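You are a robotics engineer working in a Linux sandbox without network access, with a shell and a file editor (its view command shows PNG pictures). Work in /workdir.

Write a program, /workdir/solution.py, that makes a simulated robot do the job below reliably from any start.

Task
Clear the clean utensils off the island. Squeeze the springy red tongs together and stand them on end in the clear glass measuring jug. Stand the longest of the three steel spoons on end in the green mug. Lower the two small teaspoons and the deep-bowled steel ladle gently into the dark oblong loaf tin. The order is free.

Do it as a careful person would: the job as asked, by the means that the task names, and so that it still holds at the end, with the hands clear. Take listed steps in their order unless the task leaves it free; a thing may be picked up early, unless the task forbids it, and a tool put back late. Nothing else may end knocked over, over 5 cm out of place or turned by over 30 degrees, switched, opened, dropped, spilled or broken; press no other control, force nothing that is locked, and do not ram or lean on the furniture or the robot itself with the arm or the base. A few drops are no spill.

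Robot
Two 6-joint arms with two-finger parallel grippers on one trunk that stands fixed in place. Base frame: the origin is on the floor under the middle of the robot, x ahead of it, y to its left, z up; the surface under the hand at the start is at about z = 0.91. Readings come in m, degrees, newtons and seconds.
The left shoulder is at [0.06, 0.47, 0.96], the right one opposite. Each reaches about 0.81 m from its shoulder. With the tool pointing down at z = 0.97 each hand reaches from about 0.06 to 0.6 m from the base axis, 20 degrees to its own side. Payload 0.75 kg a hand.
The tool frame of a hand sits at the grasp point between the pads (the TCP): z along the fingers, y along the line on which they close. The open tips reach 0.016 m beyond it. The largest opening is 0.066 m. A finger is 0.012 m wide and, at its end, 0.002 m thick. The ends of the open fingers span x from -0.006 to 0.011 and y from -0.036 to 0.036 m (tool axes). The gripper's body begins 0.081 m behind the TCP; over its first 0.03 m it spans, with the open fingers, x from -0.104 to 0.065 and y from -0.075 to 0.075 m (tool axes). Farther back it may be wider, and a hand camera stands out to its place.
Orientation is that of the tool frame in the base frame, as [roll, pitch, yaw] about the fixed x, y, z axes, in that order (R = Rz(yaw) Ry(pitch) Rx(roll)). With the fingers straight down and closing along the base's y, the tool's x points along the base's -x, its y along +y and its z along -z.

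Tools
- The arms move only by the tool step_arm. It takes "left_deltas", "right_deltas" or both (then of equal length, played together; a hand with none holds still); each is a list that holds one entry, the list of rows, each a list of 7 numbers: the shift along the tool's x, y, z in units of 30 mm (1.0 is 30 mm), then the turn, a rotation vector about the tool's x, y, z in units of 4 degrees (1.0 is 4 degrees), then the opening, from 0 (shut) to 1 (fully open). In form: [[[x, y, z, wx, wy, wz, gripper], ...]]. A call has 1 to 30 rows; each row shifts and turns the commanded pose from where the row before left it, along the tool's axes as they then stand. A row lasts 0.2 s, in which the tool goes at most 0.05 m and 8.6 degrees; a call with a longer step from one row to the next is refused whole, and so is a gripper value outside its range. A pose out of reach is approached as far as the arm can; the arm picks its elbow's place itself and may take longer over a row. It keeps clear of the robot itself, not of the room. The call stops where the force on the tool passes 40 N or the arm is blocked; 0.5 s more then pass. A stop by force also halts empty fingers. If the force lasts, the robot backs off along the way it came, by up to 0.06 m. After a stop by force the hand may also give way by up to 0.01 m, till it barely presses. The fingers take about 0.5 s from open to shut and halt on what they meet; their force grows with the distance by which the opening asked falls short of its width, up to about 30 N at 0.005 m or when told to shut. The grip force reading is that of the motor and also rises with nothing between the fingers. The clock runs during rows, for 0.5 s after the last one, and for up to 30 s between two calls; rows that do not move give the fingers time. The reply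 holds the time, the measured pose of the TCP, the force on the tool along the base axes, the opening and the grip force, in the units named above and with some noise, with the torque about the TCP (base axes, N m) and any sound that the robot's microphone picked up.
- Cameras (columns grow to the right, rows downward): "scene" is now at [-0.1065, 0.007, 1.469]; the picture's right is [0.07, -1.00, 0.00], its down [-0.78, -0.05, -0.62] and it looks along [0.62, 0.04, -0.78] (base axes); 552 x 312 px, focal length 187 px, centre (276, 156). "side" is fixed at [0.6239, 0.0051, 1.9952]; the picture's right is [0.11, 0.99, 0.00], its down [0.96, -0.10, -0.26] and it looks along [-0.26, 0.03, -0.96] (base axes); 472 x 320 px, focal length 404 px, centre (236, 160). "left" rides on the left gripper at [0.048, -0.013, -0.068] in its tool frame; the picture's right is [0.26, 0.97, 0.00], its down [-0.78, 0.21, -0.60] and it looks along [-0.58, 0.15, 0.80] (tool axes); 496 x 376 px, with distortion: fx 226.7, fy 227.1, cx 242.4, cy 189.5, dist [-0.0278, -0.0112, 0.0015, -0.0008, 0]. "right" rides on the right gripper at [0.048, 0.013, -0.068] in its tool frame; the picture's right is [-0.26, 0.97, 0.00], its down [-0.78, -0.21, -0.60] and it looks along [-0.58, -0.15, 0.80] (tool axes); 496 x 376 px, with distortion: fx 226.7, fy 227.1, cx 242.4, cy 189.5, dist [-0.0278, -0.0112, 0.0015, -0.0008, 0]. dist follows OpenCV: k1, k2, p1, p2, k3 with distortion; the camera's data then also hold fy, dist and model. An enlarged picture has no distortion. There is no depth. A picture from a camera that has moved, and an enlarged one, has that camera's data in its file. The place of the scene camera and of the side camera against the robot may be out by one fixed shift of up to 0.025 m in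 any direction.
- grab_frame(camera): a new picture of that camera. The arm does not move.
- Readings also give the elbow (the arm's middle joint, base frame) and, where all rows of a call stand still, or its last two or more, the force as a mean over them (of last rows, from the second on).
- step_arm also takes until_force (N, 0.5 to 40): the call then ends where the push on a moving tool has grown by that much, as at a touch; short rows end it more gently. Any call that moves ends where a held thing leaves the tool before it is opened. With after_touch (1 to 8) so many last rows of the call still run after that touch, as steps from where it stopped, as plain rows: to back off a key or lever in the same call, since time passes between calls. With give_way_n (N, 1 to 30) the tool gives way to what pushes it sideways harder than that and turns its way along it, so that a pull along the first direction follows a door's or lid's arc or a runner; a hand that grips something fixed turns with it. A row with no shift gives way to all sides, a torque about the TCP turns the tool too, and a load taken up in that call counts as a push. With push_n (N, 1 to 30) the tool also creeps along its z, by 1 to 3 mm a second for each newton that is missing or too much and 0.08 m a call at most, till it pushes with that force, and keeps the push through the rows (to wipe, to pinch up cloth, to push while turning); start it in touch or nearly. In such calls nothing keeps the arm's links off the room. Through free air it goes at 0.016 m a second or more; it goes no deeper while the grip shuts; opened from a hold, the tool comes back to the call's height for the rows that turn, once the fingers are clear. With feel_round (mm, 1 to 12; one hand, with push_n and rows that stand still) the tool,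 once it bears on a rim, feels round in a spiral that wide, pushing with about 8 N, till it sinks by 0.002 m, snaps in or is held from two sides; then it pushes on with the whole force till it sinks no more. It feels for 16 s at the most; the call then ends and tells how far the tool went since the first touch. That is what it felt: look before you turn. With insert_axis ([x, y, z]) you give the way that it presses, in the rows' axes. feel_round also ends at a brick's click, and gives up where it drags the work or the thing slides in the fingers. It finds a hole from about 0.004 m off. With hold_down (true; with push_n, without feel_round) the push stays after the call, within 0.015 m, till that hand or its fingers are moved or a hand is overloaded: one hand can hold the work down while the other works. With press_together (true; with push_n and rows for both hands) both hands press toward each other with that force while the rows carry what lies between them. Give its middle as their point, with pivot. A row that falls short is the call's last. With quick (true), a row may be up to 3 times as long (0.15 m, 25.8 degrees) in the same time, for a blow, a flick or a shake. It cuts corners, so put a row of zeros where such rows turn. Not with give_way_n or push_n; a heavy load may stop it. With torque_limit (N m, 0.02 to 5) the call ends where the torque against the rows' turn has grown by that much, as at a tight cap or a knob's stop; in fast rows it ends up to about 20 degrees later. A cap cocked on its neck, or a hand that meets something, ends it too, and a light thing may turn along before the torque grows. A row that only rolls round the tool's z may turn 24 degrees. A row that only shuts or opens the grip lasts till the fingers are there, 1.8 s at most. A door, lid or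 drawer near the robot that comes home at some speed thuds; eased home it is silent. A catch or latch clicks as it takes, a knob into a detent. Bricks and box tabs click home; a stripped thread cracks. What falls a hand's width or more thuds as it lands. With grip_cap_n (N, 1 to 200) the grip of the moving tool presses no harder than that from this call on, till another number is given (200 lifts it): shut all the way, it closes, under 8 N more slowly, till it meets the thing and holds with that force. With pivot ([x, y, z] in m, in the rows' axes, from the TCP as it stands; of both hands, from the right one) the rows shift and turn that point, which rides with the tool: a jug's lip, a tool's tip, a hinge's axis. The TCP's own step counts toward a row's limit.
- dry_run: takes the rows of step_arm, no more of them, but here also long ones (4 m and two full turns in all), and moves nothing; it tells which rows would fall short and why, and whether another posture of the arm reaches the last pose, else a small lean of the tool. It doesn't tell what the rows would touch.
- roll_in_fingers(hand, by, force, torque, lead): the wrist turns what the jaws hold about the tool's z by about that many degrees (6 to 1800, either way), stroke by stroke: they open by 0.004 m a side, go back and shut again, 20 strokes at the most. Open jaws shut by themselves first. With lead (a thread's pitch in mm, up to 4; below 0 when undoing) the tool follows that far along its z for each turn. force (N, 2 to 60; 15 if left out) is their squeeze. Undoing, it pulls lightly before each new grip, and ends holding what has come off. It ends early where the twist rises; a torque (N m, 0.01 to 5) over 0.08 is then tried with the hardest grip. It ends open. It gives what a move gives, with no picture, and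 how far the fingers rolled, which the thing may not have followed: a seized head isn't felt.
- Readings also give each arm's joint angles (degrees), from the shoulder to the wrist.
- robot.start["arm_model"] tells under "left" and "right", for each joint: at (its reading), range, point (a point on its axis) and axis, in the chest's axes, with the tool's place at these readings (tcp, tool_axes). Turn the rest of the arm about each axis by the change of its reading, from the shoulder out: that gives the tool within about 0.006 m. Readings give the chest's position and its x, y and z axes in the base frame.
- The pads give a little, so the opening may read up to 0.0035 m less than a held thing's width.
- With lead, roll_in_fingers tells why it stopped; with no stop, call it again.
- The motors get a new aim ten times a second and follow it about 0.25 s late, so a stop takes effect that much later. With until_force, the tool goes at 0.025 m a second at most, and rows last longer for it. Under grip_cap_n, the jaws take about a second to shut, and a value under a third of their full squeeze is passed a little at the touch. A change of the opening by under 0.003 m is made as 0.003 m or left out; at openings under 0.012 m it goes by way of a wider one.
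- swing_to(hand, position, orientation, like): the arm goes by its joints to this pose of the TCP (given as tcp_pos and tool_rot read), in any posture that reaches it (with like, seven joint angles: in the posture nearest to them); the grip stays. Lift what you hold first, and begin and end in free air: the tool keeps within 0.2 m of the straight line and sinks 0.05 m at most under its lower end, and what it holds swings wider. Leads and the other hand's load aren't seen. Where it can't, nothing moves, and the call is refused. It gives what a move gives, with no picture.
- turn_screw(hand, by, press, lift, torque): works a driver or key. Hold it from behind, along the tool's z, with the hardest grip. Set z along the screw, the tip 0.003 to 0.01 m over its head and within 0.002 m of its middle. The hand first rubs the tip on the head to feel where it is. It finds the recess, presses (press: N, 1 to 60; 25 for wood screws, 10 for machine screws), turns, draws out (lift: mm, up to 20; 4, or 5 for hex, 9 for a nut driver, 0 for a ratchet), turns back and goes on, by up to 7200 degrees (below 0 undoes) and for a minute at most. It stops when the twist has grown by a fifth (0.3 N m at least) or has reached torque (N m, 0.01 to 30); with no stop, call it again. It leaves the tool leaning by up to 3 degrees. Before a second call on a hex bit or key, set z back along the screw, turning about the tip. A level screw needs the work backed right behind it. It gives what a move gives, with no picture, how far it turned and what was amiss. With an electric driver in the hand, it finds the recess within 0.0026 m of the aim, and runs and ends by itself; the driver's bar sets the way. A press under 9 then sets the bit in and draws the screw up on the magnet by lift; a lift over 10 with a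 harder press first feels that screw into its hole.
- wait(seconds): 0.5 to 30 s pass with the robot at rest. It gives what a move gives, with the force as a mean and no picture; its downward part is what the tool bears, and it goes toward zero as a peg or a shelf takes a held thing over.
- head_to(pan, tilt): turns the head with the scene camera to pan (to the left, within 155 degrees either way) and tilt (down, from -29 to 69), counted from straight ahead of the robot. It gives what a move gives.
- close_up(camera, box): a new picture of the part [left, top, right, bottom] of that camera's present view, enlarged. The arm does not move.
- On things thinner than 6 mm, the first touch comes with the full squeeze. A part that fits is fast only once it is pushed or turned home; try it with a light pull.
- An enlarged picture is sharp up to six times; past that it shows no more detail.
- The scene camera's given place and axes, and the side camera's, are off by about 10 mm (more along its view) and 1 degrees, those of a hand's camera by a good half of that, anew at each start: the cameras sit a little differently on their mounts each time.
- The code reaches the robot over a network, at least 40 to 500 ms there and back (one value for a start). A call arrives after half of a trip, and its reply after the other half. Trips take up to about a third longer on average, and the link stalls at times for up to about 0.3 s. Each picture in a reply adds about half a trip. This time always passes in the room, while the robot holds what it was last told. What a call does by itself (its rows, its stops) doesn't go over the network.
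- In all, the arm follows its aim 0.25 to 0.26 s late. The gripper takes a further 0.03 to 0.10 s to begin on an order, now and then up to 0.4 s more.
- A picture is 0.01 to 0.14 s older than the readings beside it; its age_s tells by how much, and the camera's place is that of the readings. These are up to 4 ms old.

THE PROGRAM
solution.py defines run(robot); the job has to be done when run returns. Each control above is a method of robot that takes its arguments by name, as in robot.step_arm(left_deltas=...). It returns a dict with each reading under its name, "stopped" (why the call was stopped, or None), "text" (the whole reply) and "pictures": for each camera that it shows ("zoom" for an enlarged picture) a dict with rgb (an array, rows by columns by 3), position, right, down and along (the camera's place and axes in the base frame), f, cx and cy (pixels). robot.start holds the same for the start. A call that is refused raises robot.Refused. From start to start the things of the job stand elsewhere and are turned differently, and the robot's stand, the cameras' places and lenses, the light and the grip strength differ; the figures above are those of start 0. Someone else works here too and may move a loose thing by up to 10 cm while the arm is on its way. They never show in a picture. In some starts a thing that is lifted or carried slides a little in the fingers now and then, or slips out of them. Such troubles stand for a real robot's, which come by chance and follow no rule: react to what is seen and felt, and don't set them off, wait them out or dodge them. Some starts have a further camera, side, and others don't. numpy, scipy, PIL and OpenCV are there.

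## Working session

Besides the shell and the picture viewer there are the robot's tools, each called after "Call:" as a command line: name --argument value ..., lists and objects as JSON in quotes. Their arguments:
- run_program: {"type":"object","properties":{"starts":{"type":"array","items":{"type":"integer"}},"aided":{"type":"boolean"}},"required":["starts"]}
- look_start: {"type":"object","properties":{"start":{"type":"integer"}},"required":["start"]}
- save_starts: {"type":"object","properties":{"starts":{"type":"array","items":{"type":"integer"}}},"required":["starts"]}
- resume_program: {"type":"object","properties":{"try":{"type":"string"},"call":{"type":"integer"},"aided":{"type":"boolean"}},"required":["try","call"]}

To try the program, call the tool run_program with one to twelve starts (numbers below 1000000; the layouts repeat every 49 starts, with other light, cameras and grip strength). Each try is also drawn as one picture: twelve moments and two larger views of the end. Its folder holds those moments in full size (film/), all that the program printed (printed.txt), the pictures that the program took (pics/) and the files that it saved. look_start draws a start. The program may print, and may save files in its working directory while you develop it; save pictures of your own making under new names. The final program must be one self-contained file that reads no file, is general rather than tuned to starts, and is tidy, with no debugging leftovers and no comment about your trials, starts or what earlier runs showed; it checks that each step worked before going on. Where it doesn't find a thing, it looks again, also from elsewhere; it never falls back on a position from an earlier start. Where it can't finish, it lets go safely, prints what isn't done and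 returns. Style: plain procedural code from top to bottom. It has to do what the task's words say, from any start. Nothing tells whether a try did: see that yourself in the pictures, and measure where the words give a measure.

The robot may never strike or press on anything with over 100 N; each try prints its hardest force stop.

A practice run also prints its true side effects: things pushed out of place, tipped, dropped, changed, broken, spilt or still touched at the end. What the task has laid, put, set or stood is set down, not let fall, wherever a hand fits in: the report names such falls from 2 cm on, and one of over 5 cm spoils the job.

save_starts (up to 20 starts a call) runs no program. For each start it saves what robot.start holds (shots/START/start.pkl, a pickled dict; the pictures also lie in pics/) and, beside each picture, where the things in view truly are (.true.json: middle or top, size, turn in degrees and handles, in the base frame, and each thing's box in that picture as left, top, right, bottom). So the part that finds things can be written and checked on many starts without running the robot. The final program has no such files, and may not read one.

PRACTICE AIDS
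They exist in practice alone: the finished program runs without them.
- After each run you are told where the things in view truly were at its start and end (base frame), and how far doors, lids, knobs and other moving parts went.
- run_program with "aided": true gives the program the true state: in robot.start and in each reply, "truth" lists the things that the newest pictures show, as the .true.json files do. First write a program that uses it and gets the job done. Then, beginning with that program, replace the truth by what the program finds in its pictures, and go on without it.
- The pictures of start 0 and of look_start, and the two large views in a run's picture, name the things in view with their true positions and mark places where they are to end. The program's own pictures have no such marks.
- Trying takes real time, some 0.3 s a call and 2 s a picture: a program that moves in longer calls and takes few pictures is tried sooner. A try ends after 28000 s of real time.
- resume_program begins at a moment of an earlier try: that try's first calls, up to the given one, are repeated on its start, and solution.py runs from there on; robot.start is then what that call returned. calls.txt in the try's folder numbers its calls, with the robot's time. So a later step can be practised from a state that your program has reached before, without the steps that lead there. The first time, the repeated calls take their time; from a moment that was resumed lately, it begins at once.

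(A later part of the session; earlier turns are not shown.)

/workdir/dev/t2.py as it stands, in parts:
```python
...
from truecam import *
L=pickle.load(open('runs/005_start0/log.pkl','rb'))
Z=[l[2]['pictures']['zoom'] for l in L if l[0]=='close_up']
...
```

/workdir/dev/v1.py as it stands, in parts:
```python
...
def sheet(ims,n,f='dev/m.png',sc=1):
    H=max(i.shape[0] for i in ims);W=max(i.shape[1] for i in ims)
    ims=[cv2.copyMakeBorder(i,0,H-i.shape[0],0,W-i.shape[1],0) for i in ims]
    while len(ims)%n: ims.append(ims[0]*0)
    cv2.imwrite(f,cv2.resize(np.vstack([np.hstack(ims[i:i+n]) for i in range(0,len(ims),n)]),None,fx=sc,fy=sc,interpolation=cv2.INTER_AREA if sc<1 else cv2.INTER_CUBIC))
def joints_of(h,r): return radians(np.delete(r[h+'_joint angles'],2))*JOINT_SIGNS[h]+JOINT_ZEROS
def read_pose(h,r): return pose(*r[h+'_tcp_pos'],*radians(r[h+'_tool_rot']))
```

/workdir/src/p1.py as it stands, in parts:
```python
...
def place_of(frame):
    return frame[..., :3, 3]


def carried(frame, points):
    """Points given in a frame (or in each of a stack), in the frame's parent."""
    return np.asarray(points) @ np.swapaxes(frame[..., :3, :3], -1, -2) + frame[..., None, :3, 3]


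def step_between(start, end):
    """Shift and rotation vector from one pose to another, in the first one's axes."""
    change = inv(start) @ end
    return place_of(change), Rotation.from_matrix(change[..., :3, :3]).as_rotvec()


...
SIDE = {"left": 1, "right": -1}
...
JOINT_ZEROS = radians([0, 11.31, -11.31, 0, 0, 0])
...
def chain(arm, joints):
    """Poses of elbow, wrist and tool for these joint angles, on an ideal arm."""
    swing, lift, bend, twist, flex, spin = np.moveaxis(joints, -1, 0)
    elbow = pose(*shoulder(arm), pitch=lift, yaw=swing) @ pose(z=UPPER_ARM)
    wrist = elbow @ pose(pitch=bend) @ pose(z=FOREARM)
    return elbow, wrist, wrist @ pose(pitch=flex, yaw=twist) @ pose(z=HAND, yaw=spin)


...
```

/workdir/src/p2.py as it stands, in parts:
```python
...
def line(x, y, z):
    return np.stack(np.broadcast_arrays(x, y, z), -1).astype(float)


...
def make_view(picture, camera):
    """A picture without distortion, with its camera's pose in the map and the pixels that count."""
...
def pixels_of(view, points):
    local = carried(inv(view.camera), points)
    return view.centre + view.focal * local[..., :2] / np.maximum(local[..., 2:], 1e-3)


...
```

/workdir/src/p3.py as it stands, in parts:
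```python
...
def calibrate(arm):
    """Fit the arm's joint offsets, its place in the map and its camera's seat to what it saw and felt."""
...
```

```bash
cd /workdir && export OMP_NUM_THREADS=1 OPENBLAS_NUM_THREADS=1 && cat > dev/v8.py <<'E'
exec(open('dev/v1.py').read())
REG={**pickle.load(open('dev/reg2_0.pkl','rb')),**pickle.load(open('dev/reg2_1.pkl','rb'))}
ims=[]
for s in(0,1,20):
  L=pickle.load(open(f'runs/006_start{s}/log.pkl','rb'))
  for h in SIDE:
    O=REG[s,h]; V=[make_view(L[o['i']][2]['pictures'][h],o['mount']) for o in O]
    arm=SimpleNamespace(name=h,mount=O[0]['mount'],touches=[],sightings=[])
    for o in O:
        l=carried(inv(o['cam']),o['pts']); arm.sightings.append((o['q'],o['pts'],l[:,:2]/l[:,2:]))
    calibrate(arm); v=V[0]
    im=(np.mean([x.rgb for x in V],0)/255)**0.6*255; im=cv2.resize(im.astype(np.uint8)[:,:,::-1],None,fx=1.25,fy=1.25)
    ss=np.arange(0,0.051,0.005)
    for cam,col in((arm.mount,(0,0,255)),(arm.mount@arm.seat,(0,255,0))):
      v.camera=cam
      for sy in(-1,1):
        for sx in(-1,1):
            for u in pixels_of(v,line(0.0025+sx*(0.007+ss*17/70),sy*0.033,0.016-ss))*1.25: cv2.circle(im,(int(u[0]),int(u[1])),2,col,-1)
    ims.append(im); print(place_of(O[0]['mount'])*1000,O[0]['mount'][:3,2]*100,L[O[0]['i']-1][2][h+'_width'])
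sheet(ims[::2]+ims[1::2],3)
E
python dev/v8.py
```

```text
[ 47.  -13.7 -68.1] [-57.7  15.   80.3] 0.0659
[ 46.6  13.6 -67.3] [-57.7 -15.2  80.2] 0.0659
[ 47.2 -13.8 -69. ] [-57.8  15.3  80.2] 0.0659
[ 46.2  13.7 -67.6] [-57.6 -15.4  80.3] 0.0659
[ 45.6 -13.4 -68.1] [-57.7  15.2  80.2] 0.066
[ 47.2  13.6 -67.3] [-57.8 -15.1  80.2] 0.066
```

View /workdir/dev/m.png

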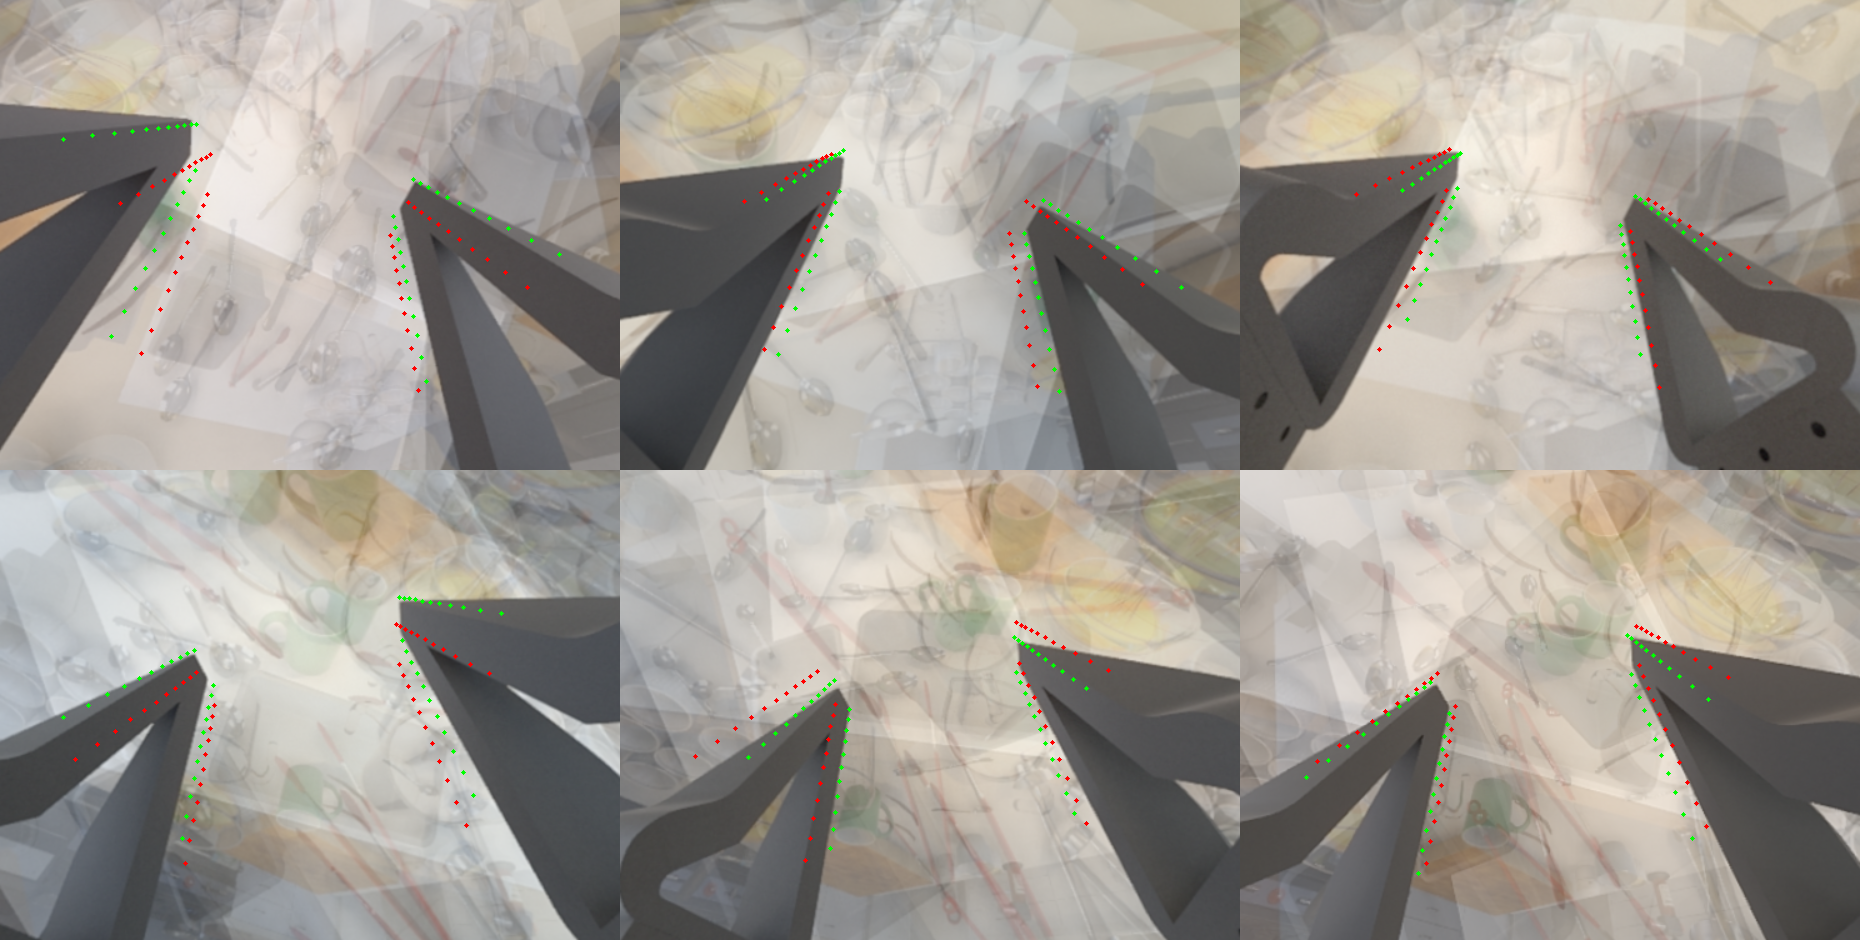

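```bash
cd /workdir && export OMP_NUM_THREADS=1 OPENBLAS_NUM_THREADS=1 && cat > dev/v9.py <<'E'
exec(open('dev/v1.py').read())
np.set_printoptions(precision=2)
R=[]
for d in sorted(glob.glob('runs/006_start*'))+sorted(glob.glob('runs/005_start*'))[:0]:
    s=int(d.split('start')[1]); L=pickle.load(open(d+'/log.pkl','rb')); prev={}
    for l in L:
        if l[0] in('step_arm','swing_to'):
            h=l[1].get('hand') or list(l[1])[0].split('_')[0]; c=l[3][h]+JOINT_ZEROS; q=joints_of(h,l[2])
            if h in prev and l[0]=='step_arm':
                R.append(np.r_[s,SIDE[h],q,degrees(q-c),degrees(c-prev[h]),l[2][h+'_wrist_force']])
                arm=SimpleNamespace(name=h); a,b=step_between(chain(arm,q)[2],read_pose(h,l[2]))
                if len(R)%25==0: print('fk',a*1000,degrees(b))
            prev[h]=c
R=np.array(R); q=R[:,2:8]; lag=R[:,8:14]; dq=R[:,14:20]
ld=np.sin(q[:,1]); f2=np.sin(q[:,1]+q[:,2])
for j in range(6):
    m=np.abs(dq[:,j])>4; sg=np.sign(dq[:,j]); A=np.c_[ld*0+1,ld,sg,sg*ld]
    c=np.linalg.lstsq(A[m],lag[m,j],rcond=None)[0]; r=lag[:,j]-A@c
    print(j,m.sum(),c,'rms %.2f'%r[m].std(),'per start friction',[round(float((r*sg)[m&(R[:,0]==s)].mean()),2) for s in np.unique(R[:,0])])
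    print('    per start bias',[round(float(r[m&(R[:,0]==s)].mean()),2) for s in np.unique(R[:,0])])
for s in(0,1): print(np.c_[lag,dq][R[:,0]==s].round(1))
p=[l[2]['pictures']['zoom'] for l in L if l[0]=='close_up'][3]; print({k:v for k,v in p.items() if k!='rgb'})
print({k:v for k,v in L[4][2]['pictures']['scene'].items() if k!='rgb'})
E
python dev/v9.py
```

```text
fk [-0.31 -0.15 -0.06] [ 0.01 -0.1   0.1 ]
fk [ 0.45 -0.09 -0.53] [ 0.02 -0.14  0.15]
fk [-0.08 -0.   -0.44] [-0.02 -0.09 -0.06]
fk [-0.62  0.4  -0.2 ] [ 0.02 -0.05 -0.14]
fk [-0.07 -0.14  0.01] [ 0.02 -0.02  0.03]
fk [-0.17  0.49 -0.5 ] [ 0.05 -0.11  0.02]
0 161 [ 0.03 -0.02 -0.34  0.36] rms 0.23 per start friction [0.07, 0.1, 0.01, -0.0, -0.12, -0.02, 0.05, -0.01, -0.07, 0.0, 0.14, -0.15]
    per start bias [-0.03, 0.09, -0.03, 0.0, 0.05, -0.02, 0.08, 0.01, -0.11, -0.1, 0.02, 0.06]
1 125 [ 0.84  1.35 -1.04 -0.38] rms 0.30 per start friction [0.07, 0.01, -0.03, -0.04, -0.14, 0.15, -0.07, 0.01, -0.07, 0.05, 0.16, -0.12]
    per start bias [0.13, 0.05, 0.01, -0.0, 0.06, -0.04, -0.02, 0.09, -0.15, -0.04, 0.07, -0.12]
2 120 [ 0.06 -1.52 -1.03 -1.03] rms 0.48 per start friction [0.3, 0.08, -0.1, -0.07, -0.13, 0.12, 0.03, -0.09, -0.17, -0.0, 0.25, -0.2]
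    per start bias [-0.18, -0.2, 0.04, 0.13, 0.15, -0.11, 0.03, -0.13, 0.31, 0.04, -0.19, 0.12]
3 163 [-0.03 -0.06 -0.35 -0.33] rms 0.32 per start friction [0.09, 0.16, -0.04, -0.04, -0.14, 0.01, -0.07, 0.0, -0.04, 0.02, 0.12, -0.08]
    per start bias [0.02, -0.07, 0.02, -0.09, -0.07, 0.09, -0.06, 0.03, 0.14, 0.06, -0.04, -0.04]
4 163 [ 0.13 -0.41 -0.38  0.28] rms 0.29 per start friction [0.06, 0.12, -0.11, -0.08, -0.02, -0.05, -0.01, 0.13, 0.03, -0.03, -0.04, -0.01]
    per start bias [0.08, 0.01, -0.03, -0.05, -0.11, 0.18, 0.05, 0.01, -0.08, -0.05, 0.05, -0.06]
5 166 [ 0.05  0.02 -0.22 -0.28] rms 0.33 per start friction [0.02, -0.03, -0.09, -0.09, -0.06, 0.01, 0.15, 0.01, -0.02, 0.0, 0.08, 0.02]
    per start bias [-0.11, 0.08, -0.02, 0.04, 0.09, -0.13, 0.08, 0.01, -0.14, -0.08, 0.07, 0.1]
[[   0.5    0.1    0.3   -0.1    0.6    0.2  -85.3   23.4  -14.9    5.6   -4.8   -9.4]
 [  -0.     0.4    0.4    0.6    0.7    0.2   32.6   17.9  -11.9  -50.1  -24.6 -134.9]
 [  -0.1    1.9   -0.3    0.3    0.1   -0.4  -24.7  -35.7   48.4   12.   -52.9   -4.1]
 [   0.1    0.4    0.7   -0.5    0.     0.3   -7.9   27.   -33.9   38.1   10.7  -41. ]
 [   0.4    2.     0.6   -0.7   -0.2   -0.2  -28.5   -3.7   -2.3   35.3   41.   202.6]
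 [   0.2    2.     0.6   -0.4   -0.1   -0.4   -4.7   -0.6   -0.4    5.9    6.8   33.8]
 [  -0.4    1.4   -0.1    0.2   -0.3    0.5  118.5  -28.3   15.   -46.7   23.9  -46.9]
 [  -0.5   -0.     0.6   -0.     0.4   -0.1   74.4   23.4  -14.9   -5.6   -4.8    9.4]
 [   0.2    0.2    0.7   -0.6    0.3   -0.4  -32.6   17.9  -11.9   50.1  -24.6  144.9]
 [  -0.3    2.    -0.6    0.1    0.6    0.1   24.7  -35.7   48.4  -12.   -52.9   -5.9]
 [  -0.3    0.2    0.9    0.4   -0.4   -0.3    7.9   27.   -33.9  -38.1   10.7   41. ]
 [  -0.2    2.     0.6    0.3    0.1    0.2   23.2   -3.    -1.9  -28.7   33.4 -213.8]
 [  -0.1    2.     0.6    0.3   -0.3    0.5   10.    -1.3   -0.8  -12.4   14.5  -92.6]
 [   0.4    1.     0.1   -0.2   -0.1   -0.5 -107.6  -28.3   15.    46.7   23.9  116.9]]
[[   0.7   -0.1    0.7   -0.2    0.4    0.4  -79.    23.4  -14.9    5.6   -4.8   -9.4]
 [  -0.6    0.5    0.5    0.8    0.     0.3   32.6   17.9  -11.9  -50.1  -24.6 -144.9]
 [   0.     1.5   -0.7    0.6    0.7   -0.9  -24.7  -35.7   48.4   12.   -52.9    5.9]
 [   0.7    0.1    1.2   -1.2   -0.4    1.1   -7.9   27.   -33.9   38.1   10.7  -41. ]
 [   0.2    1.9    0.7   -0.1   -0.2   -0.5  -23.7   -3.1   -2.    29.4   34.2  211.7]
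 [   0.5    2.     0.2   -0.4   -0.4    0.    -9.5   -1.2   -0.8   11.8   13.7   84.7]
 [  -0.3    1.3   -0.2    0.5   -0.3    0.4  112.2  -28.3   15.   -46.7   23.9 -106.9]
 [   0.2   -0.6    1.5   -0.1    0.1    0.2   81.7   23.4  -14.9   -5.6   -4.8    9.4]
 [   0.1    0.4    0.5   -0.6    0.3   -0.4  -32.6   17.9  -11.9   50.1  -24.6  134.9]
 [   0.4    2.2   -0.8   -0.6    0.3    0.8   24.7  -35.7   48.4  -12.   -52.9    4.1]
 [   0.1    0.3    0.2   -0.2    0.2    0.1    7.9   27.   -33.9  -38.1   10.7   41. ]
 [  -0.3    2.3    0.4    0.3   -0.1    0.3   24.9   -3.3   -2.1  -30.9   35.9 -207.3]
 [  -0.1    2.1    0.3    0.2   -0.2    0.3    8.3   -1.1   -0.7  -10.3   12.   -69.1]
 [   0.1    1.2   -0.4   -0.4   -0.    -0.5 -114.9  -28.3   15.    46.7   23.9   86.9]]
{'position': array([-0.1 , -0.  ,  1.48]), 'right': array([-0., -1.,  0.]), 'down': array([-0.71,  0.  , -0.71]), 'along': array([ 0.71, -0.  , -0.71]), 'f': 1089.4, 'cx': 417.5, 'cy': 204.7, 'age_s': 0.021}
{'position': array([-0.1 , -0.  ,  1.48]), 'right': array([-0., -1.,  0.]), 'down': array([-0.71,  0.  , -0.71]), 'along': array([ 0.71, -0.  , -0.71]), 'f': 234.8, 'cx': 276.0, 'cy': 156.0, 'age_s': 0.035}
```

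```bash
cd /workdir && export OMP_NUM_THREADS=1 OPENBLAS_NUM_THREADS=1 && cat > dev/v10.py <<'E'
exec(open('dev/v1.py').read())
REG={**pickle.load(open('dev/reg2_0.pkl','rb')),**pickle.load(open('dev/reg2_1.pkl','rb'))}
for s in(0,16):
  for h in SIDE:
    for o in REG[s,h]: print(s,h,degrees(o['q']).round(),place_of(chain(SimpleNamespace(name=h),o['q'])[2])*100)
L=pickle.load(open('runs/005_start0/log.pkl','rb'))
seen=set()
for l in L:
    if l[2].get('stopped'): print(l[0],{k:v for k,v in l[1].items() if 'deltas' not in k},repr(l[2]['stopped']),'\n',l[2]['text'][:700])
z=[l for l in L if l[0]=='close_up' and l[1]['camera'] in SIDE]; print(len(z))
print(L[0][2]['pictures']['left'].keys())
E
python dev/v10.py
```

```text
0 left [-53.   6.  64.  -0. 106.  20.] [ 25.7  20.8 116.8]
0 left [ -21.   24.   52.  -50.   82. -115.] [ 45.1  16.  119.2]
0 left [ -46.  -10.  100.  -38.   28. -119.] [ 31.5  12.6 118.8]
0 left [ -53.   16.   67.   -0.   39. -160.] [ 38.8   2.7 119.1]
0 left [-86.  13.  64.  41.  86.  76.] [ 21.5   7.2 118.2]
0 right [ 42.   6.  64.   0. 106. -20.] [ 30.3 -25.  116.7]
0 right [ 10.  24.  52.  50.  81. 124.] [ 50.2 -23.9 119.2]
0 right [ 34. -10.  99.  38.  29. 119.] [ 37.7 -18.2 118.9]
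0 right [ 42.  15.  67.   0.  38. 160.] [ 46.7  -9.9 119.2]
0 right [  76.   13.   64.  -41.   86. -146.] [ 28.7 -10.8 118.2]
16 left [-30.   6.  64.  -0. 106.  20.] [ 34.1  30.4 116.7]
16 left [   2.   24.   52.  -49.   81. -124.] [ 54.1  33.4 119.2]
16 left [ -22.  -10.  100.  -40.   29. -118.] [ 42.8  25.6 119. ]
16 left [ -31.   15.   68.   -1.   38. -160.] [ 53.1  18.9 118.9]
16 left [-64.  13.  64.  41.  86. 146.] [ 35.7  16.3 118.1]
16 right [ 55.   6.  64.   0. 106. -20.] [ 25.  -20.2 116.6]
16 right [22. 24. 52. 49. 81. 75.] [ 44.4 -15.1 119.3]
16 right [ 46. -10. 100.  38.  28. 109.] [ 30.9 -12.2 118.8]
16 right [ 54.  15.  67.   0.  38. 160.] [ 37.8  -2.4 119.3]
16 right [ 88.  13.  64. -41.  87. -16.] [ 20.7  -6.8 117.9]
step_arm {'until_force': 5} "stopped in row 11 (left hand): the force on the tool changed by as much as was asked; the commanded pose now lies on the row's line, as far along as the tool got" 
 time_s: 23.1
left_tcp_pos: [0.3003, 0.3293, 0.9257]
left_tool_rot: [180.0, 0.0, 135.2]
left_wrist_force: [2.9, -1.8, 1.4]
left_wrist_torque: [-0.04, -0.46, -0.03]
left_width: 0.0259
left_grip_force: 0.1
left_joint angles: [30.4, -8.7, 0.0, 126.6, -0.1, 62.2, -14.5]
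left_elbow: [0.0711, 0.463, 1.266]
right_tcp_pos: [0.253, -0.5515, 1.1958]
right_tool_rot: [179.7, -0.8, 179.9]
right_wrist_force: [1.7, -2.1, 4.0]
right_wrist_torque: [0.15, 0.14, 0.08]
right_width: 0.0659
right_grip_force: 0.0
right_joint angles: [-22.8, -21.7, 0.0, 85.0, -0.1, 117.6, -22.7]
right_elbow: [0.0092, -0.4491, 1.2612]
left joints allow a turn about the tool's z of: [160.0, -190.0]
chest position: [-0.0001, 0.0002, 0.
step_arm {'until_force': 5} "stopped in row 11 (right hand): the force on the tool changed by as much as was asked; the commanded pose now lies on the row's line, as far along as the tool got" 
 time_s: 102.4
left_tcp_pos: [0.2503, 0.5503, 1.1981]
left_tool_rot: [-180.0, -0.4, -179.9]
left_wrist_force: [-0.5, -0.9, -2.1]
left_wrist_torque: [0.13, -0.23, 0.04]
left_width: 0.0659
left_grip_force: 0.2
left_joint angles: [-22.8, -22.3, 0.0, 85.0, -0.1, 117.7, -22.8]
left_elbow: [0.0061, 0.4469, 1.2601]
right_tcp_pos: [0.2706, -0.4496, 0.9268]
right_tool_rot: [180.0, 0.0, -135.0]
right_wrist_force: [-1.2, 1.8, 3.3]
right_wrist_torque: [-0.08, 0.25, 0.11]
right_width: 0.0263
right_grip_force: 0.4
right_joint angles: [5.6, -21.9, 0.0, 138.4, 0.0, 63.5, -39.4]
right_elbow: [0.0029, -0.476, 1.2609]
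right joints allow a turn about the tool's z of: [210.0, -130.0]
chest position: [-0.0001, 0.0
step_arm {} 'stopped in row 1 (right hand): the force on the tool passed its limit at 43 N (the readings are from after the stop); the commanded pose is now the measured one' 
 time_s: 107.2
left_tcp_pos: [0.2502, 0.5504, 1.1981]
left_tool_rot: [-179.9, -0.4, -179.9]
left_wrist_force: [-0.2, -0.8, -1.1]
left_wrist_torque: [0.13, -0.16, 0.01]
left_width: 0.0659
left_grip_force: 0.0
left_joint angles: [-22.8, -22.3, 0.0, 85.0, -0.1, 117.7, -22.8]
left_elbow: [0.0061, 0.4469, 1.2601]
right_tcp_pos: [0.271, -0.4497, 0.9269]
right_tool_rot: [-179.7, 0.2, -134.4]
right_wrist_force: [-3.8, 0.8, 1.5]
right_wrist_torque: [-0.03, -0.33, 0.12]
right_width: 0.0263
right_grip_force: 1.2
right_joint angles: [5.6, -22.1, 0.0, 138.6, -0.1, 63.2, -40.0]
right_elbow: [0.002, -0.4759, 1.26]
right joints allow a turn about the tool's z of: [210.0, -130.0]
chest position: [-0.0001, 0.0
0
dict_keys(['position', 'right', 'down', 'along', 'f', 'cx', 'cy', 'fy', 'dist', 'model', 'age_s', 'rgb'])
```

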